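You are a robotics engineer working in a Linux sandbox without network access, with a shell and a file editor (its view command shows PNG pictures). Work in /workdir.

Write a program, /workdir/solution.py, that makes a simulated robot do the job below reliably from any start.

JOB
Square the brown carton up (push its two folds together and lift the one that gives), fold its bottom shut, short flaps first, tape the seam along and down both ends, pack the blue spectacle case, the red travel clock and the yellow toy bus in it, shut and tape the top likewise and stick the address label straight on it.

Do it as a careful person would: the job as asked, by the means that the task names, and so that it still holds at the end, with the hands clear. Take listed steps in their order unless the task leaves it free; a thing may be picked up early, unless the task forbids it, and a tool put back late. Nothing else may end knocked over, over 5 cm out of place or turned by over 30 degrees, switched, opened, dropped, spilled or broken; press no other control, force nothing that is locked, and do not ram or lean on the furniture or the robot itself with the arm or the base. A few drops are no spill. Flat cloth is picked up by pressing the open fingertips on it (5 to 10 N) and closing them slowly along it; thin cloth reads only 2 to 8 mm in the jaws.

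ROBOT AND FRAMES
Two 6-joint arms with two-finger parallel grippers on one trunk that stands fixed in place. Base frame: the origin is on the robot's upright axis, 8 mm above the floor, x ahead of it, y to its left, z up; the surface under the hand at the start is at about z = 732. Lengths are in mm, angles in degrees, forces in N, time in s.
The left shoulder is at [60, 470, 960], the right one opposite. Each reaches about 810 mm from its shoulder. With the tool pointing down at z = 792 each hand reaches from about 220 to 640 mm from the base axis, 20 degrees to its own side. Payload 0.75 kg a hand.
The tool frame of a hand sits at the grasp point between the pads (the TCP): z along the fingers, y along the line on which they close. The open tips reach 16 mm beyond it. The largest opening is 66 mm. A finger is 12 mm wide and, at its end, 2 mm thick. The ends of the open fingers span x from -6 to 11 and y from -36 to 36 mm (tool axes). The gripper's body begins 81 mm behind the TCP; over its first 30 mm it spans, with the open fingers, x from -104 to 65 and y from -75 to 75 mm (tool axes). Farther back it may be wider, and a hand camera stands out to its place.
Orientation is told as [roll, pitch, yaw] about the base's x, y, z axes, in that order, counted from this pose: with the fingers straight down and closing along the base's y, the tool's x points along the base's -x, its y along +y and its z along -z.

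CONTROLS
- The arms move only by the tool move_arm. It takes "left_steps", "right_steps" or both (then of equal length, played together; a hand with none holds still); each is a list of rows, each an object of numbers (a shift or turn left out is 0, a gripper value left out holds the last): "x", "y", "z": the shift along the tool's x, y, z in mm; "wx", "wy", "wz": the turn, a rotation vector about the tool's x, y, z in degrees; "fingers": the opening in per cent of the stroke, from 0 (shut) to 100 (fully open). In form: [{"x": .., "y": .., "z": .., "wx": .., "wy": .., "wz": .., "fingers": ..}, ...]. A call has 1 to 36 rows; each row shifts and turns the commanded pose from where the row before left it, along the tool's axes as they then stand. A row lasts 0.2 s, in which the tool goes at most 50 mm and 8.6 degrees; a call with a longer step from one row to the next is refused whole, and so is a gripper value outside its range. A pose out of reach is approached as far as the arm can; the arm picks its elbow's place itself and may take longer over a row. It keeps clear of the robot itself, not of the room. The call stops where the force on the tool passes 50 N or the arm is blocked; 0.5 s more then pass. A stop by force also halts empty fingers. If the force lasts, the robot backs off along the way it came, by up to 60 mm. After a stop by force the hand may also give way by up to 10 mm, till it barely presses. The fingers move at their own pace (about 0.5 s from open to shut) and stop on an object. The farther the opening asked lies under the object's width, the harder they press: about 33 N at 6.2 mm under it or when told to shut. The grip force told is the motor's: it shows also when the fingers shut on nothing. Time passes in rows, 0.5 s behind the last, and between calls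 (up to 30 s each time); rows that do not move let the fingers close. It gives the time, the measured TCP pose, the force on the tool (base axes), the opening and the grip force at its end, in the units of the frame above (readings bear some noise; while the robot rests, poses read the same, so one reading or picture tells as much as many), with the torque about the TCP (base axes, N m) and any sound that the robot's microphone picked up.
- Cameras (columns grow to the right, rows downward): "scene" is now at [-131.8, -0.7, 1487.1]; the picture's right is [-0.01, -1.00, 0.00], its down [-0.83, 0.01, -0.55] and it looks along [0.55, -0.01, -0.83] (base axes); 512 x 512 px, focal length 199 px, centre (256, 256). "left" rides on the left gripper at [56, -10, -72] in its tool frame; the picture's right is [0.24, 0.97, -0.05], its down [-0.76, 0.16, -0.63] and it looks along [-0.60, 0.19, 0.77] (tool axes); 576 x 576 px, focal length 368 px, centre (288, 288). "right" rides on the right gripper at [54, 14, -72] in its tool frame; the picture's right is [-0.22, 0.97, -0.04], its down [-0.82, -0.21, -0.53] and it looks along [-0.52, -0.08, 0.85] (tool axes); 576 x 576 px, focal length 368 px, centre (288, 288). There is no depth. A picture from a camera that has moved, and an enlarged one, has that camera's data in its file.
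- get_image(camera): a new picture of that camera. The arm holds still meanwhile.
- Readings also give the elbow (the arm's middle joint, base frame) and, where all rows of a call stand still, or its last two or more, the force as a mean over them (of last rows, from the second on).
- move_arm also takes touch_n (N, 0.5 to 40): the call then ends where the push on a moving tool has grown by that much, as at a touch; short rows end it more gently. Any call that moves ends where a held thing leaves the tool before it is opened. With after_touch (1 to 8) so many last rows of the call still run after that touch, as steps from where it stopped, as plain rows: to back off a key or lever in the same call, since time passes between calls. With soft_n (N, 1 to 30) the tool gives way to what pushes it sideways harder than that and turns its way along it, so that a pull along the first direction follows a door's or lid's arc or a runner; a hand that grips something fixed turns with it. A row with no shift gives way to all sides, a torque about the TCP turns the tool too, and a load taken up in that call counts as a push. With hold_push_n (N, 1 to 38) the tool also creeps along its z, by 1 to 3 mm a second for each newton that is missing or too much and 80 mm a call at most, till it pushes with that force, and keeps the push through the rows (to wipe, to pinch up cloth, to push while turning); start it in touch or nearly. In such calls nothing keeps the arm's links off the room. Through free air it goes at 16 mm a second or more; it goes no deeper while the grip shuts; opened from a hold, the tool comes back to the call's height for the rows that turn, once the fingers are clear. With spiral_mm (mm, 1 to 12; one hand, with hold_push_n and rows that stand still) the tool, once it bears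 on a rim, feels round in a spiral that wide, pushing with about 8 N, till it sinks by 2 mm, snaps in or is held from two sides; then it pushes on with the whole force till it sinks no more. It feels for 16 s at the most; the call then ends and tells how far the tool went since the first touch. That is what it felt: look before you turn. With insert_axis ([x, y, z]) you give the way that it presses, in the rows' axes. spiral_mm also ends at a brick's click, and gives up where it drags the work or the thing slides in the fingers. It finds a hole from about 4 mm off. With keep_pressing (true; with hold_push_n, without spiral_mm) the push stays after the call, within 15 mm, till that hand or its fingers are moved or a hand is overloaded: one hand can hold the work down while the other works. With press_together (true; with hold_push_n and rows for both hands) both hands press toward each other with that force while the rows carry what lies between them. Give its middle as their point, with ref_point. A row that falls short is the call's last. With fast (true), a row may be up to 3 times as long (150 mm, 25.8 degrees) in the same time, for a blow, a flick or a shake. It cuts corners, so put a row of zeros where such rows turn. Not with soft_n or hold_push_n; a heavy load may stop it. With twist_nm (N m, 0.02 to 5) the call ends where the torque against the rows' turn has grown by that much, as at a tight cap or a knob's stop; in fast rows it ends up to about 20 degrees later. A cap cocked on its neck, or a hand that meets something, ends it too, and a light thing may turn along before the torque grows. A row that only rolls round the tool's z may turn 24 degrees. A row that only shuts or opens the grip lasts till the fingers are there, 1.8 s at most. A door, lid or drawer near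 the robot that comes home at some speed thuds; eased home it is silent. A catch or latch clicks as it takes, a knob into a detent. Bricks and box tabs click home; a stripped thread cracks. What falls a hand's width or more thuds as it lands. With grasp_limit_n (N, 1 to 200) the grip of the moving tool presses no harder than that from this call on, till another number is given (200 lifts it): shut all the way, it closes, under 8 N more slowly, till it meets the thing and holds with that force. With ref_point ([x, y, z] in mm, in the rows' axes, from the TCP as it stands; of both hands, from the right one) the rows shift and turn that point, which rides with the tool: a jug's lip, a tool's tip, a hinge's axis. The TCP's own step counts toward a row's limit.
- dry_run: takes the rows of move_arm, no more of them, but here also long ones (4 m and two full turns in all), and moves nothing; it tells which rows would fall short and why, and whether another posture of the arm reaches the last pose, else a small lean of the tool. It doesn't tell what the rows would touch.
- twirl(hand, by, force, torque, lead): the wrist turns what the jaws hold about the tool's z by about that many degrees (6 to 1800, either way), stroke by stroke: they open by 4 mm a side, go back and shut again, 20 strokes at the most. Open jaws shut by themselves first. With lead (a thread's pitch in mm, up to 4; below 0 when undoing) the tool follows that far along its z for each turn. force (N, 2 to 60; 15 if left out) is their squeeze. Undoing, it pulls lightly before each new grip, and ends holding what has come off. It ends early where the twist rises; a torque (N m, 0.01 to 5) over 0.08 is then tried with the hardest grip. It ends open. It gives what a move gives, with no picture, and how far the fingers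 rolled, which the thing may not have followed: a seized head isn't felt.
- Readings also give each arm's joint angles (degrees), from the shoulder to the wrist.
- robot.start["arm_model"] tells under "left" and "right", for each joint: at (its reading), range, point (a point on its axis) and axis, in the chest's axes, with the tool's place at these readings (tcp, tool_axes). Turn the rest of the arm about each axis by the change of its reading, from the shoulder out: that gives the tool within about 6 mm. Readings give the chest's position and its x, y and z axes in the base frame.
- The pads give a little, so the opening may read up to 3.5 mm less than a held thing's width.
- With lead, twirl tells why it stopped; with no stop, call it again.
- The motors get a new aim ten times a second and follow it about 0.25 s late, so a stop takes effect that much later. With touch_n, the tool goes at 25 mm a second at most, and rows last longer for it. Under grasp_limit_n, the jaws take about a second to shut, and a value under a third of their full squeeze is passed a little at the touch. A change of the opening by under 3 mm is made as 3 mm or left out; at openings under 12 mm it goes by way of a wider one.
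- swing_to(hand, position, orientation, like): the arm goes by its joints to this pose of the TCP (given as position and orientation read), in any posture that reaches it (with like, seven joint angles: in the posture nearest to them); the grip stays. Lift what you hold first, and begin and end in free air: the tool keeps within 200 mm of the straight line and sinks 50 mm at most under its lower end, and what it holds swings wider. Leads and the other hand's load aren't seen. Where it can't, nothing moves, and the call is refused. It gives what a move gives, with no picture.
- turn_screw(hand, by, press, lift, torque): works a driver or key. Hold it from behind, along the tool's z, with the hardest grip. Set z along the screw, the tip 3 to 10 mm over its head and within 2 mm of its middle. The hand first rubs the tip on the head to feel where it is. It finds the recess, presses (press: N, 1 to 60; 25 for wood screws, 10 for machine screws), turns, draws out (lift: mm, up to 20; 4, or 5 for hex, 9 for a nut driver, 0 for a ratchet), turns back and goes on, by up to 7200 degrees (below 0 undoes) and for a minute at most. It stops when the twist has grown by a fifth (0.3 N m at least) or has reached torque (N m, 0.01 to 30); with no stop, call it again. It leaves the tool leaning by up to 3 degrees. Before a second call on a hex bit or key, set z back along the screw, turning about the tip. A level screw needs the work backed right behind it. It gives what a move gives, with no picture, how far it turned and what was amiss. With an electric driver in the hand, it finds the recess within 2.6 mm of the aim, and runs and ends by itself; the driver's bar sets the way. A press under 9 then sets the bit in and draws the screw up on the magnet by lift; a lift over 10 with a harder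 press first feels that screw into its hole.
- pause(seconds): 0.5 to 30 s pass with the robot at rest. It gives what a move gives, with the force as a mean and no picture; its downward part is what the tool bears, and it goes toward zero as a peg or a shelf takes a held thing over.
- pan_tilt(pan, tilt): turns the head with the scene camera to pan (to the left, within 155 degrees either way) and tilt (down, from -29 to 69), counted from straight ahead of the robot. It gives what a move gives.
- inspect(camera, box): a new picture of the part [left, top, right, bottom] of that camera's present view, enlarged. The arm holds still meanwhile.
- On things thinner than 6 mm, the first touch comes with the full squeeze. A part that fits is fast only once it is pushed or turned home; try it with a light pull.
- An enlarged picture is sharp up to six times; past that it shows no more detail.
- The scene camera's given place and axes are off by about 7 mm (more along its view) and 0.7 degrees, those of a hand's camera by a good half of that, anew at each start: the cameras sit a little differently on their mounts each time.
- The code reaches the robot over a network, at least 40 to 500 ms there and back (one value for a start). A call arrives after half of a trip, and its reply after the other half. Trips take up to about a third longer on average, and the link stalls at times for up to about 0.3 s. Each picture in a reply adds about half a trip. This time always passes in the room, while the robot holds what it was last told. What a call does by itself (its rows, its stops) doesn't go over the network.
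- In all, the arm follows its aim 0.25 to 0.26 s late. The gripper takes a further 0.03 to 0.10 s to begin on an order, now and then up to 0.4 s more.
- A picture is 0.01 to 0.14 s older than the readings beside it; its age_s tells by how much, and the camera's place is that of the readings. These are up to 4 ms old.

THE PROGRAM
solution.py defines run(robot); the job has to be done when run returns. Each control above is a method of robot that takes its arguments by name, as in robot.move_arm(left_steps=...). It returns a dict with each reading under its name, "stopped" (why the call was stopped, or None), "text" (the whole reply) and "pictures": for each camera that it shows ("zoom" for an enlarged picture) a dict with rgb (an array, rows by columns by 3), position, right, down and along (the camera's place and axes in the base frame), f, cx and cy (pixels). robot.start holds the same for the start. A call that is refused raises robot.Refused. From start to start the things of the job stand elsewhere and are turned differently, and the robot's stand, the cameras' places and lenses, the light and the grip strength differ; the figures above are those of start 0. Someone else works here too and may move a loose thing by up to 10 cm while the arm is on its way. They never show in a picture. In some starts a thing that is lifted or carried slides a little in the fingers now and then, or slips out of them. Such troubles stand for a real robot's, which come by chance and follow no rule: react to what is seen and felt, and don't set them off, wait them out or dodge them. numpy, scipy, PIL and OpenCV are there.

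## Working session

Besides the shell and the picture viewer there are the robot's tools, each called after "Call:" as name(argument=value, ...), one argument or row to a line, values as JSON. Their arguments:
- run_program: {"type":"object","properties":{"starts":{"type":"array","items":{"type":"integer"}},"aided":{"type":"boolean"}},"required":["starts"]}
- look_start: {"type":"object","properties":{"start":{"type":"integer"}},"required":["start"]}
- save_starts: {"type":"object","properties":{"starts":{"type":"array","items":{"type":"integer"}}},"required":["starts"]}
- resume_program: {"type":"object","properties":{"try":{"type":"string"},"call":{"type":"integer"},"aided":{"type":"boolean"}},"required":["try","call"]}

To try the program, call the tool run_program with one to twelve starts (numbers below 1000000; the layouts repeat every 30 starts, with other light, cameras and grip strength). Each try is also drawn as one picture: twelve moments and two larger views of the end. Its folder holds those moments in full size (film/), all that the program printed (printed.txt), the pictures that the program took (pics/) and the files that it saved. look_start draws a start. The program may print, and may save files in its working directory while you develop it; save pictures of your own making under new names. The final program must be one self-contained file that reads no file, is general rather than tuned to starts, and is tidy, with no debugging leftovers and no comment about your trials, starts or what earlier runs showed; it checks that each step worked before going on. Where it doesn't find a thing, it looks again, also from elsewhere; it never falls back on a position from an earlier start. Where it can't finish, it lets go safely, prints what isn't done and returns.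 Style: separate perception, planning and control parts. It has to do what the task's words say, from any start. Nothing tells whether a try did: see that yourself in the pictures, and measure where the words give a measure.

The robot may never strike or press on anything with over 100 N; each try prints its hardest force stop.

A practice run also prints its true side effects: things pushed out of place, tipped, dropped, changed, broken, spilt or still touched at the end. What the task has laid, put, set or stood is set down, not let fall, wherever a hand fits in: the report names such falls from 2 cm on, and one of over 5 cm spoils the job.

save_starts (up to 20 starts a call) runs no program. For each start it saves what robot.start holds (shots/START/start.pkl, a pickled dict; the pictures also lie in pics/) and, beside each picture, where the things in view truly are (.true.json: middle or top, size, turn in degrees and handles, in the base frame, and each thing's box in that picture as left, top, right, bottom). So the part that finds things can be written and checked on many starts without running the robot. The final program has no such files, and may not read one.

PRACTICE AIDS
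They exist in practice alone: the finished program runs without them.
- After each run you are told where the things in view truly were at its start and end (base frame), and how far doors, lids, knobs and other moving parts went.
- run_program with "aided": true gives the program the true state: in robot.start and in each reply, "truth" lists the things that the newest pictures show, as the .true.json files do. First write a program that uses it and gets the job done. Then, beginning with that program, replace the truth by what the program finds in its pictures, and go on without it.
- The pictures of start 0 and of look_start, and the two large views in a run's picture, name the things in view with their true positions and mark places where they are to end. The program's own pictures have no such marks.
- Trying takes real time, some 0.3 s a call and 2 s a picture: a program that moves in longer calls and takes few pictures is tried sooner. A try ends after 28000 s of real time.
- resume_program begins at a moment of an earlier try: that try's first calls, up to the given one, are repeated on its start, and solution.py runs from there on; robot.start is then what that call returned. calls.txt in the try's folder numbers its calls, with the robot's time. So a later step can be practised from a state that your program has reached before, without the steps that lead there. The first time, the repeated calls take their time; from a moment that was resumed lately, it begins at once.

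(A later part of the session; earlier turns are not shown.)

```bash
cd /workdir; cat src/e_things.py
```

```text
# ======================================================================================
# Perception: the rigid things on the table
# ======================================================================================

def rounded_block(low, high, radius):
    octant = np.array([unit(v) for v in itertools.product((0, 1), repeat=3) if any(v)])
    signs = box_corners((-1, -1, -1), (1, 1, 1))
    inner = box_corners(np.add(low, radius), np.subtract(high, radius))
    return (inner[:, None] + radius * signs[:, None] * octant).reshape(-1, 3)


def drum(x, y, radius, *heights):
    turn = np.arange(0, 360, 15)
    return np.vstack([np.column_stack([x + radius * cos(turn), y + radius * sin(turn), 0 * turn + z]) for z in heights])


class Kind:
    """What a thing looks like: convex solids in its own frame (origin on the table), and coloured spots."""

    def __init__(self, name, solids, spots, yaws, least, varies=False):
        self.name, self.solids, self.yaws, self.least, self.varies = name, solids, yaws, least, varies
        self.spots = {colour: np.array(points, float) for colour, points in spots.items()}
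        self.low, self.high = np.vstack(solids).min(0) * (1, 1, 0), np.vstack(solids).max(0)
        self.spacing = float(np.clip(norm(self.high - self.low) / 22, 5, 30))


CASE = Kind('spectacle case', [rounded_block((-76, -27.4, 0), (76, 27.4, 36), 14)],
            {'blue': grid((-55, -20, 20, 55), (-14, 14), (34,))}, np.arange(-90, 90, 10), 0.75, varies=True)
CLOCK = Kind('travel clock', [drum(0, 0, 23.5, 26), rounded_block((-27.3, -27.3, 0), (27.3, 27.3, 26), 5)],
             {'pale': drum(0, 0, 14, 26)[::4], 'red': grid((-23, 23), (-23, 23), (24,))},
             np.arange(-45, 45, 15), 0.7, varies=True)
BUS = Kind('toy bus', [drum(x, 9, 9, 17, 21) @ rot_x(90).T for x in (-30, 30)]
           + [rounded_block((-50, -18.5, 6), (50, 18.5, 40), 4)],
           {'dark': grid((-33, -27, 27, 33), (-20,), (9,)), 'warm': grid((-35, 0, 35), (-9, 9), (40,))},
           np.arange(-180, 180, 10), 0.8, varies=True)
ROLLER = vec(293, -30, 31)
ROLLER_RADIUS = 13.0
GUN_GRIP = vec(105, 0, 29)
GUN_FRAME = box_corners((120, -45, 0), (300, 10, 58))
GUN = Kind('tape gun', [drum(184, 29, 38, 56), drum(184, 29, 53.5, 6, 55), drum(*ROLLER[:2], 12.5, 56),
                        rounded_block((0, -13, 11), (127, 13, 47), 6)],
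           {'red': [(x, 0, 40) for x in (20, 60, 100)] + drum(184, 29, 25, 56)[::5].tolist()},
           np.arange(-180, 180, 6), 0.75)
LABEL_LENGTH, LABEL_WIDTH, FEEDER_HEIGHT = 114.0, 76.0, 75.0
LABEL = Kind('address label', [grid((-57, 57), (-38, 38), (FEEDER_HEIGHT,))],
             {'pale': grid((-50, -10, 15, 50), (-32, 32), (FEEDER_HEIGHT,)),
              'dark': grid((0, 40, 66), (-47, 47), (FEEDER_HEIGHT,))}, np.arange(-80, 81, 8), 0.9)
LEAFLET = Kind('leaflet', [np.array([(x, y, z) for x, z in ((0, 3), (124, 265)) for y in (-210, 210)], float)],
               {'pale': [(124 * t, y, 265 * t) for t in (0.1, 0.35, 0.6) for y in (-190, 0, 190)]},
               np.arange(-40, 41, 4), 0.7)
TABLE = Kind('table', [grid((-350, 350), (-625, 625), (0,))], {}, np.arange(-24, 25, 1), 0.08)


class Thing(namedtuple('Thing', 'kind pose stretch score')):
    """A thing as found: where it lies, and how much longer, wider and higher it is than its kind."""

    def solids(self):
        return [self.pose.at(solid * self.stretch) for solid in self.kind.solids]

    def lines(self, picture):
        return silhouettes(picture, self.solids(), self.kind.spacing)

    @property
    def size(self):
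        return (self.kind.high - self.kind.low) * self.stretch

    @property
    def box(self):
        return Box(self.pose, self.kind.low * self.stretch, self.kind.high * self.stretch)

    def boxes(self):
        if self.kind is not GUN:
            return [self.box]
        return [Box(self.pose, solid.min(0) * (1, 1, 0), solid.max(0)) for solid in GUN.solids[1:] + [GUN_FRAME]]

    @property
    def middle(self):
        return self.box.corners().mean(0)

    def turns(self):
        """An item in each of the frames in which it has the same shape."""
        return [self._replace(pose=self.pose @ upright(0, 0, 0, turn))
                for turn in range(0, 360, 90 if self.kind is CLOCK else 180)]


class Finder:
    """Looks for things in one picture."""

    def __init__(self, picture, near):
        self.picture, self.near = picture, near
        self.edges, self.colours = Edges(picture, near), Colours(picture, near)

    def ignore(self, solids):
        self.edges.ignore(self.picture.cover(solids, 2))

    def tint(self, thing, shifts=np.zeros((1, 3))):
        shares = []
        for colour, spots in thing.kind.spots.items():
            pixels = self.picture.project(thing.pose.at(spots * thing.stretch) + shifts[:, None])
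            seen = sample(self.edges.unseen, pixels) < 0.5
            values = sample(getattr(self.colours, colour), pixels) * seen
            shares.append(values.sum(-1) / np.maximum(seen.sum(-1), 0.6 * len(spots)))
        return np.prod(shares, 0) ** (1 / len(shares)) if shares else np.zeros(len(shifts))

    def score(self, thing, level):
        return float(self.edges.mean(thing.lines(self.picture), level) + 0.7 * self.tint(thing)[0])

    def candidates(self, kind, places, count):
        """The likeliest (x, y, yaw) for a thing whose middle lies at one of some places."""
        found = []
        for yaw in kind.yaws:
            origin = places.mean(0) - rot_z(yaw) @ ((kind.low + kind.high) / 2 * (1, 1, 0))
            thing, shifts = Thing(kind, upright(*origin, yaw), np.ones(3), 0), places - places.mean(0)
            tint = self.tint(thing, shifts)
            shifts, tint = shifts[tint >= 0.6 * tint.max()], tint[tint >= 0.6 * tint.max()]
            scores = self.edges.mean(thing.lines(self.picture), 0, shifts) + 0.7 * tint
            found += [(scores[k], *(origin + shifts[k])[:2], yaw) for k in np.argsort(-scores)[:6]]
        return distinct(found, 15, count)

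    def find(self, kind, places, count=3):
        """The best match for a kind of thing about some places on a level, or None."""
        def build(v, score=0.0):
            return Thing(kind, upright(v[0], v[1], places[0, 2], v[2]), vec(v[3], v[3], v[4]), score)

        def judge(v, level):
            return self.score(build(v), level) - 3 * ((v[3] - 1) ** 2 + (v[4] - 1) ** 2)

        turn = 0.5 * (kind.yaws[1] - kind.yaws[0])
        strides = (4, 4, turn, 0.05 * kind.varies, 0.08 * kind.varies)
        fits = [climb(judge, (*start, 1, 1), strides) for start in self.candidates(kind, places, count)]
        values, score = max(fits, key=lambda fit: fit[1])
        return build(values, score) if score >= kind.least else None


def area(middle, reach_x, reach_y, step):
    return grid(steps(reach_x, step), steps(reach_y, step), (0,)) + middle
```

```bash
cd /workdir; cat src/c_picture.py src/d_match.py; cat dev/surv.py
```

```text
# ======================================================================================
# Perception: pictures and calibration
# ======================================================================================

class Picture:
    """An image with its camera: x to the right, y down, z along the view."""

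    def __init__(self, rgb, camera, focal, centre):
        self.rgb, self.camera, self.focal, self.centre = rgb, camera, focal, centre
        self.hidden = None

    @classmethod
    def from_reply(cls, data):
        axes = Rotation.from_matrix(np.column_stack([data['right'], data['down'], data['along']]))
        camera = Pose(np.asarray(data['position'], float), axes.as_matrix())
        return cls(np.ascontiguousarray(data['rgb']), camera, data['f'], vec(data['cx'], data['cy']) - 0.5)

    def corrected(self, error):
        camera = Pose(self.camera.p + error[:3], from_rotvec(error[3:6]) @ self.camera.R)
        return Picture(self.rgb, camera, self.focal, self.centre)

    def project(self, points):
        local = self.camera.local(points)
        return self.centre + self.focal * local[..., :2] / np.maximum(local[..., 2:], 1.0)

    def on_level(self, pixels, height):
        """Where the rays through pixels meet a level plane."""
        flat = (np.asarray(pixels, float) - self.centre) / self.focal
        rays = np.concatenate([flat, np.ones_like(flat[..., :1])], -1) @ self.camera.R.T
        return self.camera.p + rays * (height - self.camera.p[2]) / rays[..., 2:]

    def scale(self, point):
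        """Pixels per mm at a point."""
        return self.focal / self.camera.local(point)[2]

    def holds(self, pixels, border=2):
        limit = vec(*self.rgb.shape[1::-1]) - 1 - border
        return np.all((pixels >= border) & (pixels <= limit), -1)

    def cover(self, solids, grow=0):
        """The mask of what convex solids, each given by its corners, cover in the picture."""
        mask = np.zeros(self.rgb.shape[:2], np.uint8)
        for corners in solids:
            pixels = np.clip(self.project(corners), -1e4, 1e4)
            cv2.fillConvexPoly(mask, cv2.convexHull(np.round(pixels * 8).astype(np.int32)), 1, shift=3)
        return grown(mask, grow)


def grown(mask, pixels):
    """A mask widened, or for a negative number narrowed, by some pixels."""
    size = 2 * int(round(abs(pixels))) + 1
    change = cv2.dilate if pixels > 0 else cv2.erode
    return change(mask.astype(np.uint8), cv2.getStructuringElement(cv2.MORPH_ELLIPSE, (size, size))) > 0


def sample(image, pixels):
    """An image's values at fractional pixels."""
    flat = np.asarray(pixels, np.float32).reshape(-1, 2)
    padded = np.resize(flat, (len(flat) // 4096 + 1, min(len(flat) + 1, 4096), 2))
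    values = cv2.remap(np.asarray(image, np.float32), padded, None, cv2.INTER_LINEAR, borderMode=cv2.BORDER_REPLICATE)
    return values.reshape(-1, *image.shape[2:])[:len(flat)].reshape(np.shape(pixels)[:-1] + image.shape[2:])


def grid(*ranges):
    return np.stack(np.meshgrid(*ranges, indexing='ij'), -1).reshape(-1, len(ranges))


def steps(reach, step):
    """Values from -reach to reach."""
    count = int(round(reach / step))
    return np.arange(-count, count + 1) * float(step)


def finger_outline(picture, tool, width):
    """Points (tool axes) on the free outline of the fingertips, with their outward normals in the picture."""
    points, normals = [], []
    body = [tool.at(box_corners(*block)) for block in HAND_BLOCKS[:3]]
    for side in (1, -1):
        hull = finger_hull(width, side, 28)
        pixels = picture.project(tool.at(hull))
        order = cv2.convexHull(pixels.astype(np.float32), returnPoints=False).ravel()
        others = picture.cover(body + [tool.at(finger_hull(width, -side, 65))], 2)
        for a, b in zip(order, np.roll(order, -1)):
            along = pixels[b] - pixels[a]
            if max(hull[a, 2], hull[b, 2]) < TIP[2] or norm(along) < 3:
                continue
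            normal = unit((along[1], -along[0]))
            normal *= np.sign(normal @ (pixels[a] - pixels.mean(0)))
            for share in np.linspace(0, 1, int(norm(along) / 2) + 2)[1:-1]:
                pixel = pixels[a] + share * along
                if picture.holds(pixel, 20) and not sample(others, pixel + normal):
                    points.append(hull[a] + share * (hull[b] - hull[a]))
                    normals.append(normal)
    return np.array(points), np.array(normals)


def find_fingers(picture, tool, width, reach=28):
    """Match the outline of the dark fingers; gives its points, their pixels and normals, or None."""
    points, normals = finger_outline(picture, tool, width)
    if len(points) < 20:
        return None
    bright = cv2.GaussianBlur(picture.rgb.max(2).astype(np.float32), (0, 0), 0.7)
    level = np.log(bright + 12)
    pixels = picture.project(tool.at(points))
    span = steps(reach * picture.scale(tool.p), 1)
    shifts = grid(span, span)
    moved = pixels + shifts[:, None]
    score = np.clip(sample(level, moved + 1.5 * normals) - sample(level, moved - 1.5 * normals), -0.4, 0.4).mean(1)
    if score.max() < 0.27:
        return None
    pixels = moved[score.argmax()]
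    profile = sample(bright, pixels[:, None] + normals[:, None] * steps(2.5, 0.5)[:, None])
    inside, outside = profile[:, :3].mean(1), profile[:, -3:].mean(1)
    clear = outside > 1.5 * inside + 10
    dark_share = ((outside - profile.mean(1))[clear] / (outside - inside)[clear]).clip(0, 1)
    pixels = pixels[clear] + normals[clear] * (5.5 * (dark_share - 0.5))[:, None]
    return (points[clear], pixels, normals[clear]) if clear.sum() >= 14 else None


class Calibration:
    """The errors of the scene camera's mounting and of the joints' zeros, and the table's height.

    They are fitted to the fingertips as seen in pictures and to touches on the table."""

    SPREAD = np.concatenate([[7, 7, 7, 0.7, 0.7, 0.7], [1, 0.7, 0.7, 2, 2, 2] * 2])

    def __init__(self):
        self.errors = np.zeros(18)
        self.table = 738.0      # a rough guess till the first touch
        self.sightings, self.touches = [], []

    @property
    def camera(self):
        return self.errors[:6]

    def joints(self, side, errors=None):
        errors = self.errors if errors is None else errors
        return errors[6:12] if side == 'left' else errors[12:18]

    def see_fingers(self, picture, side, q, width):
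        tool = Kinematics(side).forward(q + self.joints(side))
        found = find_fingers(picture.corrected(self.camera), tool, width)
        if found is not None:
            self.sightings.append((Picture(None, picture.camera, picture.focal, picture.centre), side, q, *found))
        return found is not None

    def _tip_heights(self, errors):
        heights = []
        for side, q in self.touches:
            tool = Kinematics(side).forward(q + self.joints(side, errors))
            heights.append(tool.at(np.vstack([finger_hull(0, s, 20) for s in (1, -1)]))[:, 2].min())
        return np.array(heights)

    def _misfit(self, errors):
        parts = [errors / self.SPREAD * 0.5]
        for picture, side, q, points, pixels, normals in self.sightings:
            tool = Kinematics(side).forward(q + self.joints(side, errors))
            off = ((picture.corrected(errors).project(tool.at(points)) - pixels) * normals).sum(1)
            parts.append(off / picture.scale(tool.p) * np.sqrt(8 / len(off)))
        if self.touches:
            heights = self._tip_heights(errors)
            parts.append(heights - heights.mean())
        return np.concatenate(parts)

    def solve(self):
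        self.errors = least_squares(self._misfit, self.errors, loss='soft_l1', f_scale=0.7, x_scale=self.SPREAD).x
        if self.touches:
            self.table = float(np.median(self._tip_heights(self.errors)))


# ======================================================================================
# Perception: matching drawn edges to a picture
# ======================================================================================

class Lines(namedtuple('Lines', 'points along')):
    """Short pieces of edges in space: their middles, and their directions times their lengths."""

    @classmethod
    def between(cls, starts, ends, spacing):
        starts, spans = np.asarray(starts, float), np.asarray(ends, float) - starts
        counts = np.maximum(np.round(np.linalg.norm(spans, axis=1) / spacing), 1).astype(int)
        edge = np.repeat(np.arange(len(counts)), counts)
        index = np.arange(len(edge)) - np.repeat(np.cumsum(counts) - counts, counts)
        along = spans[edge] / counts[edge, None]
        return cls(starts[edge] + (index[:, None] + 0.5) * along, along)

    @classmethod
    def joined(cls, parts):
        return cls(*map(np.vstack, zip(*parts)))

    def where(self, keep):
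        return Lines(self.points[keep], self.along[keep])

    def counted_once(self, picture, blur=3.0):
        """The pieces shortened where several of them fall on the same place of a picture."""
        scale = picture.scale(self.points.mean(0))
        middle, end = (picture.project(points) @ (1, 1j) / scale for points in (self.points, self.points + self.along))
        length = np.abs(end - middle) + 1e-6
        way = (end - middle + 1e-9) / length
        offset = (middle - middle[:, None]) * way.conj()[:, None]
        shared = np.clip((length + length[:, None]) / 2 - np.abs(offset.real), 0, np.minimum(length, length[:, None]))
        apart = (offset.imag / blur) ** 2 + ((way * way.conj()[:, None]).imag / 0.25) ** 2
        count = (shared * np.exp(-np.minimum(apart / 2, 20))).sum(1) / length
        return Lines(self.points, self.along / np.maximum(count, 1)[:, None])


def silhouettes(picture, solids, spacing):
    """The outlines of convex solids, of which each hides those after it."""
    parts, nearer = [], []
    for corners in solids:
        pixels = picture.project(corners)
        order = cv2.convexHull(pixels.astype(np.float32), returnPoints=False).ravel()
        lines = Lines.between(corners[order], corners[np.roll(order, -1)], spacing)
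        for ring in nearer:
            side, offset = np.roll(ring, -1, 0) - ring, picture.project(lines.points)[:, None] - ring
            cross = side[:, 0] * offset[..., 1] - side[:, 1] * offset[..., 0]
            lines = lines.where((cross > 0).any(1) & (cross < 0).any(1))
        parts.append(lines)
        nearer.append(pixels[order])
    return Lines.joined(parts)


class Edges:
    """How well a picture shows an edge, for each pixel and each of eight directions, at three blurs."""

    BLURS = (5.0, 2.2, 0.8)     # mm
    CHANCE = 0.2                # what plain surfaces score

    def __init__(self, picture, near):
        self.picture, self.scale = picture, picture.scale(near)
        level = np.log(cv2.GaussianBlur(picture.rgb.astype(np.float32), (0, 0), 0.9) + 30)
        grey = level.mean(2, keepdims=True)
        level = grey + 1.6 * (level - grey)
        gx, gy = (cv2.Scharr(level, -1, *order) / 32 for order in ((1, 0), (0, 1)))
        xx, xy, yy = (gx * gx).mean(2), (gx * gy).mean(2), (gy * gy).mean(2)
        change = [np.sqrt(np.maximum(cos(a) ** 2 * xx + sin(2 * a) * xy + sin(a) ** 2 * yy, 0))
                  for a in np.arange(8) * 22.5]
        across = [np.maximum(change[(k + 4) % 8] - change[k], 0).astype(np.float32) for k in range(8)]
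        self.strength = [value / (value + 0.03) for value in across]
        self.unseen = np.zeros(grey.shape[:2], bool)
        self.unseen[[0, -1]] = self.unseen[:, [0, -1]] = True
        self._maps = {}
        self.ignore(picture.hidden)

    def ignore(self, mask):
        self.unseen |= mask
        self._maps.clear()

    def _map(self, level):
        if level not in self._maps:
            blur = max(self.BLURS[level] * self.scale, 0.5)
            disc = cv2.getStructuringElement(cv2.MORPH_ELLIPSE, (2 * int(0.8 * blur) + 1,) * 2)
            maps = []
            for value in self.strength:
                value = cv2.GaussianBlur(np.where(self.unseen, np.float32(0), value), (0, 0), min(blur, 1.0))
                value = cv2.GaussianBlur(cv2.dilate(value, disc), (0, 0), 0.7 * blur) if level < 2 else value
                maps.append(np.where(self.unseen, np.float32(0), value - self.CHANCE))
            self._maps[level] = np.vstack(maps)
        return self._maps[level]

    def read(self, lines, level, shifts=None):
        """Each piece's score (for each shift in space, if any are given) and its length as seen, in mm."""
        pixels = self.picture.project(lines.points)
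        along = self.picture.project(lines.points + lines.along) - pixels
        direction = np.round(np.arctan2(along[:, 1], along[:, 0]) * 8 / np.pi) % 8
        if shifts is not None:
            pixels = self.picture.project(lines.points + shifts[:, None])
        rows, columns = self.unseen.shape
        pixels = np.clip(pixels, 0, (columns - 1, rows - 1))
        pixels[..., 1] += rows * direction
        return sample(self._map(level), pixels), np.linalg.norm(along, axis=1) / self.scale

    def total(self, lines, level, shifts=None):
        values, lengths = self.read(lines, level, shifts)
        return values @ lengths

    def mean(self, lines, level, shifts=None):
        values, lengths = self.read(lines, level, shifts)
        return values @ lengths / max(lengths.sum(), 1.0)

    def quality(self, lines):
        """The mean score of the pieces that are in view, and their length."""
        pixels = self.picture.project(lines.points)
        values, lengths = self.read(lines.where(sample(self.unseen, pixels) < 0.5), 1)
        return float(values @ lengths / max(lengths.sum(), 1.0)), float(lengths.sum())


def climb(score, start, strides, levels=(0, 1, 2)):
    """Raise score(values, level) by ever shorter strides, on ever sharper edges."""
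    values = np.array(start, float)
    for level in levels:
        best = score(values, level)
        for share in ((1.0, 0.5), (0.5, 0.25), (0.25, 0.1))[level]:
            for _ in range(8):
                before = best
                for move in np.diag(share * np.asarray(strides, float))[np.nonzero(strides)]:
                    for trial in (values + move, values - move):
                        value = score(trial, level)
                        if value > best:
                            best, values = value, trial
                            break
                if best == before:
                    break
    return values, best


def distinct(found, apart, count):
    """The best few of some (score, *values) that differ from each other."""
    chosen = []
    for _, *values in sorted(found, reverse=True):
        if len(chosen) < count and all(np.abs(np.subtract(values, other)).max() > apart for other in chosen):
            chosen.append(values)
    return chosen


class Colours:
    """Soft masks of some colours, judged against the surroundings of a point."""

    def __init__(self, picture, near):
        level = np.log(cv2.GaussianBlur(picture.rgb.astype(np.float32), (0, 0), 1.0) + 12)
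        red, warm = level[..., 0] - level[..., 1], level[..., 0] - level[..., 2]
        bright = level.max(2)
        brightest = cv2.dilate(bright, np.ones((int(44 * picture.scale(near)) | 1,) * 2, np.uint8))
        table = picture.cover([area(near + (50, 0, 0), 150, 150, 150)])
        self.red = np.clip((red - np.median(red[table]) - 0.15) / 0.35, 0, 1)
        self.yellowness = level[..., 1] - level[..., 2]
        self.blue = np.clip((-warm - 0.05) / 0.3, 0, 1)
        self.dark = np.clip((brightest - bright - 0.2) / 0.4, 0, 1)
        self.warm = np.clip(warm / 0.2, 0, 1) * (1 - self.dark)
        self.pale = np.clip(2 - 2.5 * np.abs(warm) / max(np.median(warm[table]), 0.5), 0, 1) * (1 - self.dark)


"""surv.py run:first ... [-q]: replay a survey from saved pictures"""
import lib
from lib import *
lib.log=lambda *a:None
NAMES={'CASE':'blue spectacle case','BUS':'yellow toy bus','CLOCK':'red travel clock','LABEL':'address label','GUN':'red tape gun'}
def one(a):
    run,n=a.split(':'); fs=[f for f in sorted(glob.glob(f'/workdir/runs/{run}/p*genexpr.png')) if int(os.path.basename(f)[1:4])>=int(n)][:3]
    P=[load_pic(f) for f in fs]; it=iter(P); c=Calibration(); c.table=P[0].d['table']; sc=Scene(c,lambda *a:next(it)); r=sc.survey()
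    T={}; [T.update(p.d['truth']) for p in P]
    out=f'{a} {r} '+' '.join(f"{k.name.split()[-1]} {t.score:.2f}" for k,t in sc.things.items() if t)
    if sc.things.get(TABLE) and sc.things.get(LEAFLET): rel=sc.things[TABLE].pose.inverse()@sc.things[LEAFLET].pose; out+=f' leaf@{f0([*rel.p[:2],rel.yaw])}'
    out+=' err '+str([round(norm((sc.things[getattr(lib,k)].middle-T[v]['centre'])[:2])) for k,v in NAMES.items() if v in T and sc.things.get(getattr(lib,k))])
    if sc.carton:
        out+=' q%.2f'%Edges(P[2],sc.carton.middle).quality(sc.carton.lines(P[2]))[0]
        if 'brown carton' in T: out+=' cerr %.0f'%norm((sc.carton.panels()[0].corners().mean(0)-T['brown carton']['centre'])[:2])
    p=P[0]; im=p.rgb.copy(); im[p.hidden]=im[p.hidden]*0.6+(0,0,60)
    for k,t in sc.things.items():
        if t: draw(im,p,t.lines(p))
    if sc.carton: draw(im,p,sc.carton.lines(p),(255,0,255))
    return out,im
if __name__=='__main__':
    import multiprocessing as mp
    A=[a for a in sys.argv[1:] if a!='-q']; ims=[]
    for o,im in mp.Pool(2).imap(one,A): print(o,flush=True); ims.append(im)
    if '-q' not in sys.argv: montage([cv2.resize(i,(700,700))[100:560] for i in ims],2)
```

```bash
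cd /workdir; cat src/f_carton.py src/m_control.py
```

```text
# ======================================================================================
# Perception: the carton
# ======================================================================================

LENGTH, WIDTH, DEPTH, FLAP, BOARD = 210.0, 140.0, 101.0, 70.0, 3.5
FRONT, RIGHT, BACK, LEFT = range(4)
HALF_WALLS = [vec(LENGTH / 2, 0, DEPTH / 2), vec(WIDTH / 2, 0, DEPTH / 2 - BOARD)] * 2
END, SIDE = LENGTH / 2 + BOARD, WIDTH / 2 + BOARD
TAPE_WIDTH = 48.0
FLAT = 2.0      # the angle at the folds of a flat carton


class Carton(namedtuple('Carton', 'base lying corner flaps under')):
    """The carton's place and shape.

    `base` is on the table with x along the long walls, from left to right: under the left fold while
    the carton lies, else under its middle. `corner` is the angle between the front and the left wall.
    `flaps` tells how far inward each flap at the free end is bent, `under` the same for the other end."""

    @classmethod
    def flat(cls, base):
        return cls(base, True, FLAT, np.zeros(4), 0.0)

    @classmethod
    def standing(cls, base, under, flaps=0.0):
        return cls(base, False, 90.0, np.zeros(4) + flaps, under)

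    @property
    def across(self):
        return vec(cos(self.corner), sin(self.corner), 0)

    @property
    def tube(self):
        """The frame in the middle of the walls: y toward the back wall, z toward the free end."""
        if self.lying:
            fold = self.base @ Pose(BOARD * UP, rot_x(90))
            return Pose(fold.at(LENGTH / 2 * EX + WIDTH / 2 * self.across), fold.R)
        return self.base.shifted((DEPTH / 2 + (BOARD if self.under else FLAP)) * UP)

    @property
    def rim(self):
        """The frame between the hinges of the long flaps at the free end."""
        return self.tube @ upright(0, 0, DEPTH / 2, 0)

    def wall(self, k):
        """The frame in the middle of a wall's inner face: y inward, z toward the free end."""
        is_long = k in (FRONT, BACK)
        wall = upright(*(-WIDTH / 2 * self.across), 0) if is_long else upright(LENGTH / 2, 0, 0, self.corner)
        return self.tube @ upright(0, 0, 0, 180 * (k in (BACK, LEFT))) @ wall

    def hinge(self, k):
        return self.wall(k) @ upright(0, 0, HALF_WALLS[k][2], 0)

    def panels(self):
        """For each wall: itself, its free flap and its other flap."""
        panels = []
        for k, (angle, half) in enumerate(zip(self.flaps, HALF_WALLS)):
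            wall, side = self.wall(k), half[0] - 3
            panels += [Box(wall, -half - BOARD * EY, half),
                       Box(wall @ Pose(half * UP, rot_x(-angle)), vec(-side, -BOARD, 0), vec(side, 0, FLAP)),
                       Box(wall @ Pose(-half * UP, rot_x(self.under)), vec(-side, -BOARD, -FLAP), vec(side, 0, 0))]
        return panels

    def solids(self):
        return [panel.corners() for panel in self.panels()]

    @property
    def box(self):
        corners = self.base.local(np.vstack(self.solids()))
        return Box(self.base, corners.min(0), corners.max(0))

    @property
    def middle(self):
        return self.tube.p

    def outline(self):
        """Points along the edges of the board."""
        return self.base.at(carton_outline(self.lying, round(self.corner), tuple(np.round(self.flaps)), self.under))

    @property
    def shut(self):
        return self.flaps.min() > 85

    def lines(self, picture, spacing=14):
        """The edges that the camera can see: of the board or, on a shut carton, of its outline and the tape."""
        panels = self.panels()
        if self.shut:
            tape = self.rim.at(box_corners((-END, -TAPE_WIDTH / 2, BOARD), (END, TAPE_WIDTH / 2, BOARD)))
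            return Lines.joined([silhouettes(picture, [solid], spacing) for solid in (tape, np.vstack(self.solids()))])
        sides, top, bottom = [(0, 1), (2, 3), (4, 5), (6, 7)], [(1, 5), (3, 7)], [(0, 4), (2, 6)]
        pairs = itertools.cycle((sides[:3] + top + bottom, sides + top, sides + bottom))
        ends = np.vstack([panel.corners()[np.array(pair)] for panel, pair in zip(panels, pairs)])
        lines = Lines.between(ends[:, 0], ends[:, 1], spacing)
        return lines.where(~Blocks(panels).hide(picture.camera.p, lines.points))

    def changed(self, values):
        """The carton shifted in x and y, turned, sheared and with its flaps bent by so much."""
        base = Pose(self.base.p + (*values[:2], 0), rot_z(values[2]) @ self.base.R)
        return self._replace(base=base, corner=max(self.corner + values[3], FLAT), flaps=self.flaps + values[4:])


@functools.lru_cache(maxsize=None)
def carton_outline(*shape):
    points = np.vstack([edge_points(solid, 40) for solid in Carton(upright(0, 0, 0, 0), *shape).solids()])
    return points[np.unique(np.round(points / 12), axis=0, return_index=True)[1]]


def match_carton(edges, guess, reach, turn, shear, bend):
    """The carton that best matches a picture, within so much of a guess."""
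    def judge(values, level):
        lines = guess.changed(values).lines(edges.picture)
        return edges.total(lines.counted_once(edges.picture) if bend else lines, level)

    shifts, found = area(np.zeros(3), reach, reach, 7), []
    shears = [change for change in steps(shear, 5) if FLAT - 5 < guess.corner + change < 105]
    for yaw, corner in grid(steps(turn, 4), shears):
        lines = guess.changed(vec(0, 0, yaw, corner, 0, 0, 0, 0)).lines(edges.picture, 28)
        scores = edges.total(lines, 0, shifts)
        found += [(scores[k], *shifts[k, :2], yaw, corner) for k in np.argsort(-scores)[:3]]
    fits = []
    for start in distinct(found, 11, 3):
        values = vec(*start, 0, 0, 0, 0)
        for move, angle in zip(np.eye(8)[4:], guess.flaps):
            bends = [change for change in steps(bend, 4) if not change or -50 < angle + change < 104]
            values = max(values + np.outer(bends, move), key=lambda trial: judge(trial, 0))
        fits.append(climb(judge, values, (4, 4, 2, 3 * (shear > 0), *[4 * (bend > 0)] * 4)))
    return guess.changed(max(fits, key=lambda fit: fit[1])[0])


# ======================================================================================
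# Control
# ======================================================================================

class Arm(Kinematics):
    """What is known of one arm: its readings, where it is meant to be, and the command that holds it there."""

    def __init__(self, side, calibration, reply):
        super().__init__(side)
        self.calibration, self.load = calibration, NO_LOAD
        self.read(reply)
        self.forget_command()
        self.opening = self.width

    def read(self, reply):
        turn = Rotation.from_euler('xyz', reply[self.side + '_orientation'], degrees=True).as_matrix()
        reading = Pose(vec(*reply[self.side + '_position']), turn @ TOOL_DOWN)
        self.q_read = self.inverse(reading, np.delete(reply[self.side + '_joint angles'], 2))
        self.width = reply[self.side + '_gripper_width']
        self.force = vec(*reply[self.side + '_force'])

    def forget_command(self):
        """After a stop the command is only roughly known, till the next swing sets it anew."""
        self.command, self.sure = self.forward(self.q_read), False
        self.q_aim, self.moving, self.push = self.q_read, np.zeros(6), NO_PUSH

    @property
    def zeros(self):
        return self.calibration.joints(self.side)

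    @property
    def q(self):
        return self.q_read + self.zeros

    @property
    def pose(self):
        return self.forward(self.q)

    @property
    def tip(self):
        return self.pose.at(TIP)

    @property
    def aim(self):
        return self.forward(self.q_aim + self.zeros)

    @property
    def shortfall(self):
        """The way from the fingertips to where they are meant to be."""
        return self.aim.at(TIP) - self.tip

    def solids(self):
        return hand_solids(self.pose, self.width) + [link.corners() for link in self.links(self.q)]

    def boxes(self):
        return hand_boxes(self.pose) + self.links(self.q) + self.load.placed(self.pose)

    def command_for(self, pose, push, moving):
        q = self.inverse(pose, self.q_aim) - self.zeros
        return self.forward(q + self.lead(q, moving, push, self.load))

    def next_row(self, pose, width, push):
        q = self.inverse(pose, self.q_aim) - self.zeros
        self.moving = np.clip(self.moving + (q - self.q_aim) / 0.15, -1, 1)
        command = self.command_for(pose, push, self.moving)
        step = self.command.inverse() @ command
        shift, turn = step.p, to_rotvec(step.R)
        shift, turn = shift / max(1.0, norm(shift) / 49), turn / max(1.0, norm(turn) / 8.4)
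        self.command, self.q_aim, self.push = self.command @ Pose(shift, from_rotvec(turn)), q, push
        row = dict(zip(('x', 'y', 'z', 'wx', 'wy', 'wz'), np.round((*shift, *turn), 4).tolist()))
        if width is not None:
            self.opening, row['fingers'] = width, float(np.clip(100 * width / WIDEST, 0, 100))
        return row


class Rig:
    """The robot's controls, with the sag and the friction of the soft joints allowed for."""

    def __init__(self, robot):
        self.robot = robot
        self.calibration = Calibration()
        self.arms = {side: Arm(side, self.calibration, robot.start) for side in SIDES}
        self.wide_view = None
        self.heard = []

    def _take(self, reply):
        for arm in self.arms.values():
            arm.read(reply)
        self.heard += re.findall(r'\w+', ' '.join(re.findall(r'heard: (.*)', reply['text'])))
        return reply

    def _rows(self, goals, step, turn):
        """Rows that take the hands through their goals side by side."""
        rows = {side: [] for side in goals}
        for index in range(max(map(len, goals.values()))):
            legs, count = [], 1
            for side, own in goals.items():
                arm, goal = self.arms[side], own[min(index, len(own) - 1)]
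                end = goal._replace(pose=goal.pose or arm.aim)
                legs.append((arm, Goal(arm.aim, arm.opening, arm.push), end))
                distance, angle = arm.command.gap(arm.command_for(end.pose, end.push, arm.moving))
                count = max(count, int(np.ceil(max(distance / step, angle / turn))))
            for share in np.arange(1, count + 1) / count:
                for arm, start, end in legs:
                    rows[arm.side].append(arm.next_row(*start.toward(end, share)))
        return rows

    def move(self, step=36.0, turn=7.0, rest=0, **orders):
        """Lead one hand or both (left=..., right=...) through poses or goals; False if that was stopped.

        Other orders are passed on to the robot."""
        goals = {side: as_goals(orders.pop(side)) for side in SIDES if side in orders}
        rows = {side: own + [{'x': 0.0}] * rest for side, own in self._rows(goals, step, turn).items()}
        for first in range(0, len(next(iter(rows.values()))), 36):
            part = {side + '_steps': own[first:first + 36] for side, own in rows.items()}
            reply = self._take(self.robot.move_arm(**part, **orders))
            if reply['stopped']:
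                for side in SIDES if 'measured one' in reply['stopped'] else goals:
                    self.arms[side].forget_command()
                return False
            for side in goals:
                self.arms[side].sure &= side + ' hand out of reach' not in reply['text'] and 'hold_push_n' not in orders
        return True

    def grip(self, **widths):
        """Set the jaws of one hand or both, with the arms at rest."""
        return self.move(rest=2, **{side: Goal(None, width, self.arms[side].push) for side, width in widths.items()})

    def swing(self, side, pose):
        """Go to a pose in free air by the robot's own means, which also sets the command anew."""
        arm = self.arms[side]
        q = arm.inverse(pose) - arm.zeros
        moving = np.clip(q - arm.q_read, -1, 1)
        command = arm.forward(q + arm.lead(q, moving, NO_PUSH, arm.load))
        orientation = Rotation.from_matrix(command.R @ TOOL_DOWN).as_euler('xyz', degrees=True)
        try:
            reply = self._take(self.robot.swing_to(hand=side, position=command.p.tolist(),
                                                   orientation=orientation.tolist(), like=np.insert(q, 2, 0).tolist()))
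        except self.robot.Refused:
            return False
        arm.forget_command()
        if not reply['stopped']:
            arm.command, arm.sure, arm.q_aim, arm.moving = command, True, q, moving
        return arm.sure

    def turn_head(self, pan, tilt):
        self._take(self.robot.pan_tilt(pan=pan, tilt=tilt))
        self._take(self.robot.pause(seconds=0.5))
        self.wide_view = Picture.from_reply(self.robot.get_image(camera='scene')['pictures']['scene'])

    def raw_view(self, point, reach):
        """An enlarged picture of what lies within some mm of a point, with the camera as it is told."""
        size = self.wide_view.rgb.shape[0]
        half = int(np.clip(reach * self.wide_view.scale(point), 30, size / 2))
        left, top = np.clip(self.wide_view.project(point).astype(int) - half, 0, size - 2 * half).tolist()
        reply = self.robot.inspect(camera='scene', box=[left, top, left + 2 * half, top + 2 * half])
        return Picture.from_reply(reply['pictures']['zoom'])

    def view(self, point, reach):
        """The same with the calibrated camera, and the mask of what the robot itself hides."""
        picture = self.raw_view(point, reach).corrected(self.calibration.camera)
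        solids = [solid for arm in self.arms.values() for solid in arm.solids()]
        plate = Box(ROBOT_PLATE.pose, vec(-60, *ROBOT_PLATE.low[1:]), ROBOT_PLATE.high)
        picture.hidden = picture.cover(solids + [plate.corners()], 4 * picture.scale(point))
        return picture

    def hand_view(self, side):
        """A picture from a hand's camera, likewise."""
        arm, picture = self.arms[side], Picture.from_reply(self.robot.get_image(camera=side)['pictures'][side])
        picture.camera = arm.pose @ arm.forward(arm.q_read).inverse() @ picture.camera
        picture.hidden = picture.cover(hand_solids(arm.pose, arm.width)[:2], 15)
        return picture
```

```bash
cd /workdir; cat src/n_hands.py src/y_main.py src/z_dev.py
```

```text
def persistent(step):
    """Make a step begin anew after a mishap, a few times over."""
    @functools.wraps(step)
    def attempts(worker, *arguments):
        for tries_left in range(7, -1, -1):
            try:
                return step(worker, *arguments)
            except Mishap as mishap:
                if not tries_left:
                    raise Trouble(str(mishap)) from None
                print(f'Once more, since {mishap}.')
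                worker.back_off()
    return attempts


class Worker:
    """The skills that the steps of the job share: going about safely, and looking again."""

    HEAD = (-15, 53)

    def __init__(self, robot):
        self.rig = Rig(robot)
        self.arms = self.rig.arms
        self.scene = Scene(self.rig.calibration, self.rig.view)
        self.held, self.stood_back = {}, False

    def gap_to_other(self, side, pose, width):
        arm = self.arms[side]
        room = Room(side, self.arms[OTHER[side]].boxes(), arm.width if width is None else width, arm.load)
        return room.gaps(arm.inverse(pose)).min()

    def travel(self, side, pose, width=None):
        """Take a hand through free air to a pose."""
        arm, scene = self.arms[side], self.scene
        if self.gap_to_other(side, pose, width) < 5 and not self.arms[OTHER[side]].push.any():
            self.park(OTHER[side])
        for _ in range(3):
            boxes = scene.boxes() + [scene.top()] + self.arms[OTHER[side]].boxes()
            boxes += [] if Carton in scene.taken else [scene.carton.box]
            path = Room(side, boxes, max(arm.width, width or 0), arm.load).route(arm.q, pose)
            arrived = self.rig.move(**{side: [Goal(step, width) for step in path]})
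            self.check_hold(side)
            if arrived and (arm.sure or self.rig.swing(side, pose)):
                return
        raise Trouble(f'the {side} hand does not get to its place')

    def travel_both(self, goals):
        for side in sorted(goals, key=lambda side: -self.gap_to_other(side, *goals[side][:2])):
            self.travel(side, *goals[side][:2])

    def shift(self, shifts, width=None, **options):
        """Move hands straight by so much from where they are meant to be."""
        return self.rig.move(**options, **{side: Goal(self.arms[side].aim.shifted(shift), width)
                                           for side, shift in shifts.items()})

    def set_down(self, side, pose, slide):
        """Lower a load till the table takes it over; it may have slid in the jaws by up to so many mm."""
        arm = self.arms[side]
        for height in np.arange(slide, -5, -5):
            if not self.rig.move(step=6, **{side: pose.shifted(height * UP)}) or arm.shortfall[2] < -3:
                break

    def withdraw(self, side, height):
        self.rig.move(step=15, **{side: raised(side, self.arms[side].aim, height)})

    def back_off(self):
        """Raise the hands that are at the carton."""
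        box = self.scene.carton.box
        for side, arm in reversed(self.arms.items()):
            lowest = arm.pose.at(arm.load.contact)
            if box.distance(lowest) < 25:
                self.rig.move(step=10, **{side: Goal()})
                self.withdraw(side, box.corners()[:, 2].max() + 40 - lowest[2])

    def park(self, *sides):
        for side in sides:
            if self.arms[side].pose.gap(PARKED[side])[0] > 20:
                self.travel(side, PARKED[side])

    def from_elsewhere(self, look, free_hands=()):
        """Repeat a look till it finds something: with the hands out of the way, then with the head turned."""
        found = look()
        self.stood_back = not found
        if not found:
            self.park(*free_hands)
            found = look()
        if not found:
            for pan in (14, -14):
                self.rig.turn_head(self.HEAD[0] + pan, self.HEAD[1])
                found = found or look()
            self.rig.turn_head(*self.HEAD)
        return found

    def find(self, kind):
        self.park('right' if kind is GUN else 'left')
        thing = self.from_elsewhere(lambda: self.scene.look_for(kind) or self.scene.look_for(kind, 320), SIDES)
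        if not thing:
            raise Trouble(f'the {kind.name} is nowhere to be seen')
        return thing

    def find_carton(self, guess, free_hands=SIDES, **latitude):
        self.scene.carton = guess
        carton = self.from_elsewhere(lambda: self.scene.look_at_carton(guess, **latitude), free_hands)
        if not carton:
            raise Trouble('the carton is not to be seen in the shape that it should have')
        return carton

    def check_unmoved(self, seen, planned):
        """Make sure that the last look left both a thing and the hands where they were expected."""
        moved, turned = seen.gap(planned)
        if moved > 10 or turned > 8 or self.stood_back:
            raise Mishap('a thing is not where it was')

    def survey(self):
        if not self.from_elsewhere(lambda: self.scene.survey() is None):
            raise Trouble(f'the {self.scene.survey()} is nowhere to be seen')

    def drag(self, ways):
        """Slide something over the table under the shut fingers. The robot keeps the push even, or they would wedge."""
        self.travel_both({side: Goal(way[0], 0) for side, way in ways.items()})
        self.rig.move(step=8, **{side: [way[1], Goal(way[1], None, -3 * UP)] for side, way in ways.items()})
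        self.rig.move(step=6, rest=2, hold_push_n=5,
                      **{side: Goal(end, None, 4 * (end.p - start.p) / max(start.gap(end)[0], 20) - 3 * UP)
                         for side, (_, start, *_, end, _) in ways.items()})
        self.rig.move(step=10, **{side: way[-2:] for side, way in ways.items()})

    def grasp(self, side, what, load, width):
        """Shut the jaws on a thing of about some width."""
        self.rig.grip(**{side: 0})
        self.held[side] = what, width
        self.scene.taken.add(what)
        self.check_hold(side)
        self.arms[side].load = load

    def check_hold(self, side):
        if side in self.held:
            width = self.held[side][1]
            if not 0.7 * width - 1.5 < self.arms[side].width < 1.15 * width + 2:
                self.release(side, WIDEST)
                raise Mishap(f'the {side} hand has missed or lost what it was to hold')

    def release(self, side, width):
        self.arms[side].load = NO_LOAD
        self.scene.taken.discard(self.held.pop(side)[0])
        self.rig.move(rest=1, **{side: Goal()})
        self.rig.grip(**{side: width})

    def straddle(self, side, kind, pose, width):
        """Bring the open fingers down on either side of a thing."""
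        self.travel(side, from_above(pose)[0], width)
        if self.scene.is_gone(kind):
            raise Mishap(f'the {kind.name} is not where it was')
        if not self.rig.move(step=8, touch_n=15, **{side: pose}) or self.arms[side].shortfall[2] < -6:
            self.withdraw(side, 80)
            raise Mishap(f'a finger came down on the {kind.name}')

    def pick_up(self, thing, grasp):
        """Take an item in the left hand."""
        self.scene.things[thing.kind] = thing
        pose = thing.pose @ grasp
        self.straddle('left', thing.kind, pose, WIDEST)
        self.grasp('left', thing.kind, Load.held_by(pose, [thing.box], ITEM_WEIGHT), thing.size[1])
        self.shift({'left': 50 * UP}, step=12)
        self.check_hold('left')

    def put_down(self, thing, place, grasp):
        self.travel('left', (place @ grasp).shifted(30 * UP))
        self.set_down('left', place @ grasp, 9)
        self.release('left', WIDEST)
        self.scene.things[thing.kind] = thing._replace(pose=place)
        self.withdraw('left', 60)
        self.find(thing.kind)

    def pull_nearer(self, thing):
        """Slide an item to where it can be picked up, or put aside another one that hinders this."""
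        scene, plan = self.scene, plan_pull(self.scene, thing)
        if plan:
            place, way = plan.option
            self.drag({'left': way})
            scene.things[thing.kind] = thing._replace(pose=place)
            return
        for other in scene.loose_items():
            if plan_pull(scene.imagined(without=other.kind), thing) and plan_aside(scene, other):
                return self.put_aside(other.kind)
        raise Trouble(f'the {thing.kind.name} is out of reach')

    @persistent
    def put_aside(self, kind):
        """Bring an item to a free place on the left, within easy reach."""
        thing = self.find(kind)
        plan = plan_aside(self.scene, thing)
        if not plan:
            self.pull_nearer(thing)
            raise Mishap(f'the {kind.name} had to be pulled nearer')
        grasp, place = plan.option
        self.pick_up(thing, grasp)
        self.put_down(thing, place, grasp)

    def clear_site(self, options, slacks):
        """Choose among some places for the carton, and put aside the items that are in the way there."""
        for _ in range(5):
            place, in_the_way = choose_place(self.scene, options, slacks)
            in_the_way += hemmed_in(self.scene, place)
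            log('site', f0([*place.base.p[:2], place.base.yaw]), *[k.name.split()[1] for k in in_the_way])
            if not in_the_way:
                return place
            self.put_aside(in_the_way[0])
        raise Trouble('there is no room to work on the table')

    def show_fingers(self):
        """Show the fingertips to the head's camera in several postures."""
        seen = dict.fromkeys(SIDES, 0)
        for pair in SHOWN:
            poses = {side: tip_pose(place[:3], tool_axes(*place[3:])) for side, place in zip(SIDES, pair)}
            poses = {side: pose for side, pose in poses.items()
                     if Room(side, self.scene.boxes()).gaps(self.arms[side].inverse(pose)).min() > 25}
            if len(poses) < 2 or min(seen.values()) >= 5:
                continue
            self.travel_both({side: Goal(pose, WIDEST) for side, pose in poses.items()})
            left, right = (arm.tip for arm in self.arms.values())
            picture = self.rig.raw_view((left + right) / 2, norm(left - right) / 2 + 100)
            for side, arm in self.arms.items():
                seen[side] += self.rig.calibration.see_fingers(picture, side, arm.q_read, arm.width)
        if min(seen.values()) < 2:
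            raise Trouble('the fingertips are not to be seen')
        self.rig.calibration.solve()

    def touch_table(self, side, near):
        arm, plan = self.arms[side], plan_touch(self.scene, side, near)
        if not plan:
            return
        first = 8 if self.rig.calibration.touches else 28
        self.travel(side, plan.option[0].shifted(45 * UP), 0)
        for height in range(first, -40, -4):
            before = arm.tip[2]
            self.rig.move(step=12, **{side: plan.option[0].shifted(height * UP)})
            if before - arm.tip[2] < 1.5 and arm.shortfall[2] < -3.5:
                self.rig.calibration.touches.append((side, arm.q_read))
                self.rig.calibration.solve()
                break
        self.rig.move(**{side: plan.option[0].shifted(45 * UP)})

    def get_ready(self):
        """Find the things, and bring camera, arms and table into one frame."""
        for side in SIDES:
            self.rig.swing(side, PARKED[side])
        self.rig.turn_head(*self.HEAD)
        self.survey()
        self.show_fingers()
        for side, places in (('right', ((380, -40), (330, -480))), ('left', ((330, 260), (340, 0)))):
            for near in places:
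                self.touch_table(side, near)
            self.park(side)
        if not self.rig.calibration.touches:
            raise Trouble('the table is not to be felt')
        self.survey()


class Job(Labelling):
    """The steps of the job in their order."""

    def shut_bottom(self):
        self.fold_short_flaps()
        self.fold_long_flaps()

    shut_top = shut_bottom

    tape_top = tape_bottom = Taping.tape_seam

    STEPS = [(name, '') for name in 'get_ready square_up stand_up shut_bottom tape_bottom turn_over spread_flaps pack '
                                    'shut_top tape_top stick_label'.split()]


# ------------------------------------------------------------------ development harness
import pickle, json, base64, time, sys, zlib
from PIL import Image
LOG=open('log.txt','w',buffering=1)
def f1(v): return np.round(np.asarray(v, float), 1).tolist()
def f0(v): return np.round(np.asarray(v, float)).astype(int).tolist()
_print=print
def log(*a): _print(*a,file=LOG)
def print(*a): log('PRINT',*a); _print(*a)
def plain(o):
    return pickle.dumps(o)
class Spy:
    def __init__(s,robot,n=0):
        s.r=robot; s.n=n; s.start=robot.start; s.Refused=robot.Refused; s.T={}; s.t=robot.start.get('clock',0); s.fresh={}
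    def __getattr__(s,name):
        def call(**k):
            try: r=getattr(s.r,name)(**k)
            except s.Refused as e:
                s.n+=1; log(f'#{s.n} REFUSED',name,e); raise
            s.n+=1; s.t=r.get('clock',s.t)
            t=r.get('truth') or []
            if r.get('pictures'):
                s.fresh={x['name']:x for x in (t['things'] if isinstance(t,dict) else t)}; s.T.update(s.fresh)
            extra=[l for l in r['text'].split('\n') if 'reach' in l or 'heard' in l]
            if r['stopped'] or extra: log(f'#{s.n} !!',name,(r['stopped'] or '')[:150],[e[:170] for e in extra])
            return r
        return call
def short(n): return ''.join(w[0] for w in n.split()[2:])
def truth_line(T):
    c=T.get('brown carton',{})
    return ' '.join(f"{short(n)}={t['now']:.0f}" for n,t in sorted(T.items()) if 'now' in t and abs(t['now'])>1.5)+f" {c.get('centre','')} {c.get('yaw','')} {c.get('tilt','')}"
def save_pic(rig,p,tag):
    name=f'p{rig.robot.n:03d}_{tag}'
    Image.fromarray(p.rgb).save(name+'.png')
    pickle.dump(dict(cam=tuple(p.camera),f=p.focal,c=p.centre,hidden=np.packbits(p.hidden) if getattr(p,'hidden',None) is not None else None,truth=rig.robot.fresh,table=rig.calibration.table,errors=rig.calibration.errors,
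        arms={h:(a.q_read,a.width) for h,a in rig.arms.items()}),open(name+'.pkl','wb'))
_raw,_view,_move=Rig.raw_view,Rig.view,Rig.move
def _raw2(s,*a):
    p=_raw(s,*a)
    if sys._getframe(1).f_code.co_name!='view': save_pic(s,p,'raw')
    return p
def _view2(s,*a):
    dump(JOB,s.robot.n)
    p=_view(s,*a); f=sys._getframe(1); tag=f.f_code.co_name.strip('<>_'); save_pic(s,p,tag); log(f'#{s.robot.n} t={s.robot.t:.0f} view {tag}<{f.f_back.f_code.co_name}',truth_line(s.robot.fresh)); return p
def _move2(s,*a,**k):
    ok=_move(s,*a,**k); f=sys._getframe(1)
    if f.f_code.co_name in ('grip','shift'): f=f.f_back
    if f.f_code.co_name!='travel' or max(norm(x.shortfall) for h,x in s.arms.items() if h in k)>8:
        log(f'#{s.robot.n} {f.f_code.co_name}',*[f"{h[0].upper()} {f0(x.tip)} sf{f0(x.shortfall)} F{f0(x.force)} w{x.width:.0f}".replace(', ',',') for h,x in s.arms.items() if h in k])
    return ok
_hv=Rig.hand_view
def _hv2(s,side):
    dump(JOB,s.robot.n); p=_hv(s,side); save_pic(s,p,'hand'); log(f'#{s.robot.n} hand view'); return p
Rig.hand_view=_hv2
_view2.__name__='view'
Rig.raw_view,Rig.view,Rig.move=_raw2,_view2,_move2

class _P(pickle.Pickler):
    def persistent_id(s,o):
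        if isinstance(o,Spy): return 'robot'
        if isinstance(o,Kind) or (isinstance(o,type) and globals().get(o.__name__) is o): return next(k for k,v in globals().items() if v is o)
class _U(pickle.Unpickler):
    def persistent_load(s,k): return s.spy if k=='robot' else globals()[k]
def dump(job,name):
    job.rig.wide_view.rgb=job.rig.wide_view.rgb[:,:1]*0
    with open(f'cp_{name}.pkl','wb') as f: _P(f).dump((job.rig.robot.n,job.__dict__))
def checkpoint(job,name):
    dump(job,name)
    log(f'== {name} done #{job.rig.robot.n} t={job.rig.robot.t:.0f}')
_look=Scene.look_at_carton; _quality=Edges.quality
def _quality2(s,l):
    r=_quality(s,l); s.last=r; Edges.last=r; return r
def _look2(s,*a,**k):
    c=_look(s,*a,**k); pickle.dump([[tuple(x.base),*x[1:]] for x in (a[0],c or a[0])]+[k],open(f'p{s.view.__self__.robot.n:03d}.fit','wb'))
    log('  carton q=%.2f len=%.0f'%Edges.last,*((f0(c.panels()[0].corners().mean(0)),'yaw %.1f corner %.1f'%(c.base.yaw,c.corner),f0(c.flaps)) if c else ('NONE',))); return c
Scene.look_at_carton=_look2; Edges.quality=_quality2
def run(robot):
    import io, traceback
    global JOB
    spy=Spy(robot); job=JOB=Job(spy)
    if STATE:
        u=_U(io.BytesIO(zlib.decompress(base64.b64decode(STATE)))); u.spy=spy; spy.n,d=u.load(); job.__dict__.update(d)
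        for a in job.arms.values(): a.__dict__.setdefault('opening',a.width)
    for name in DEV_STEPS:
        try: (getattr(job,name) if hasattr(job,name) else lambda: globals()[name](job))()
        except Exception as e:
            log(traceback.format_exc()); print('FAILED',name,f'#{spy.n}',repr(e)[:150]); break
        checkpoint(job,name)
```

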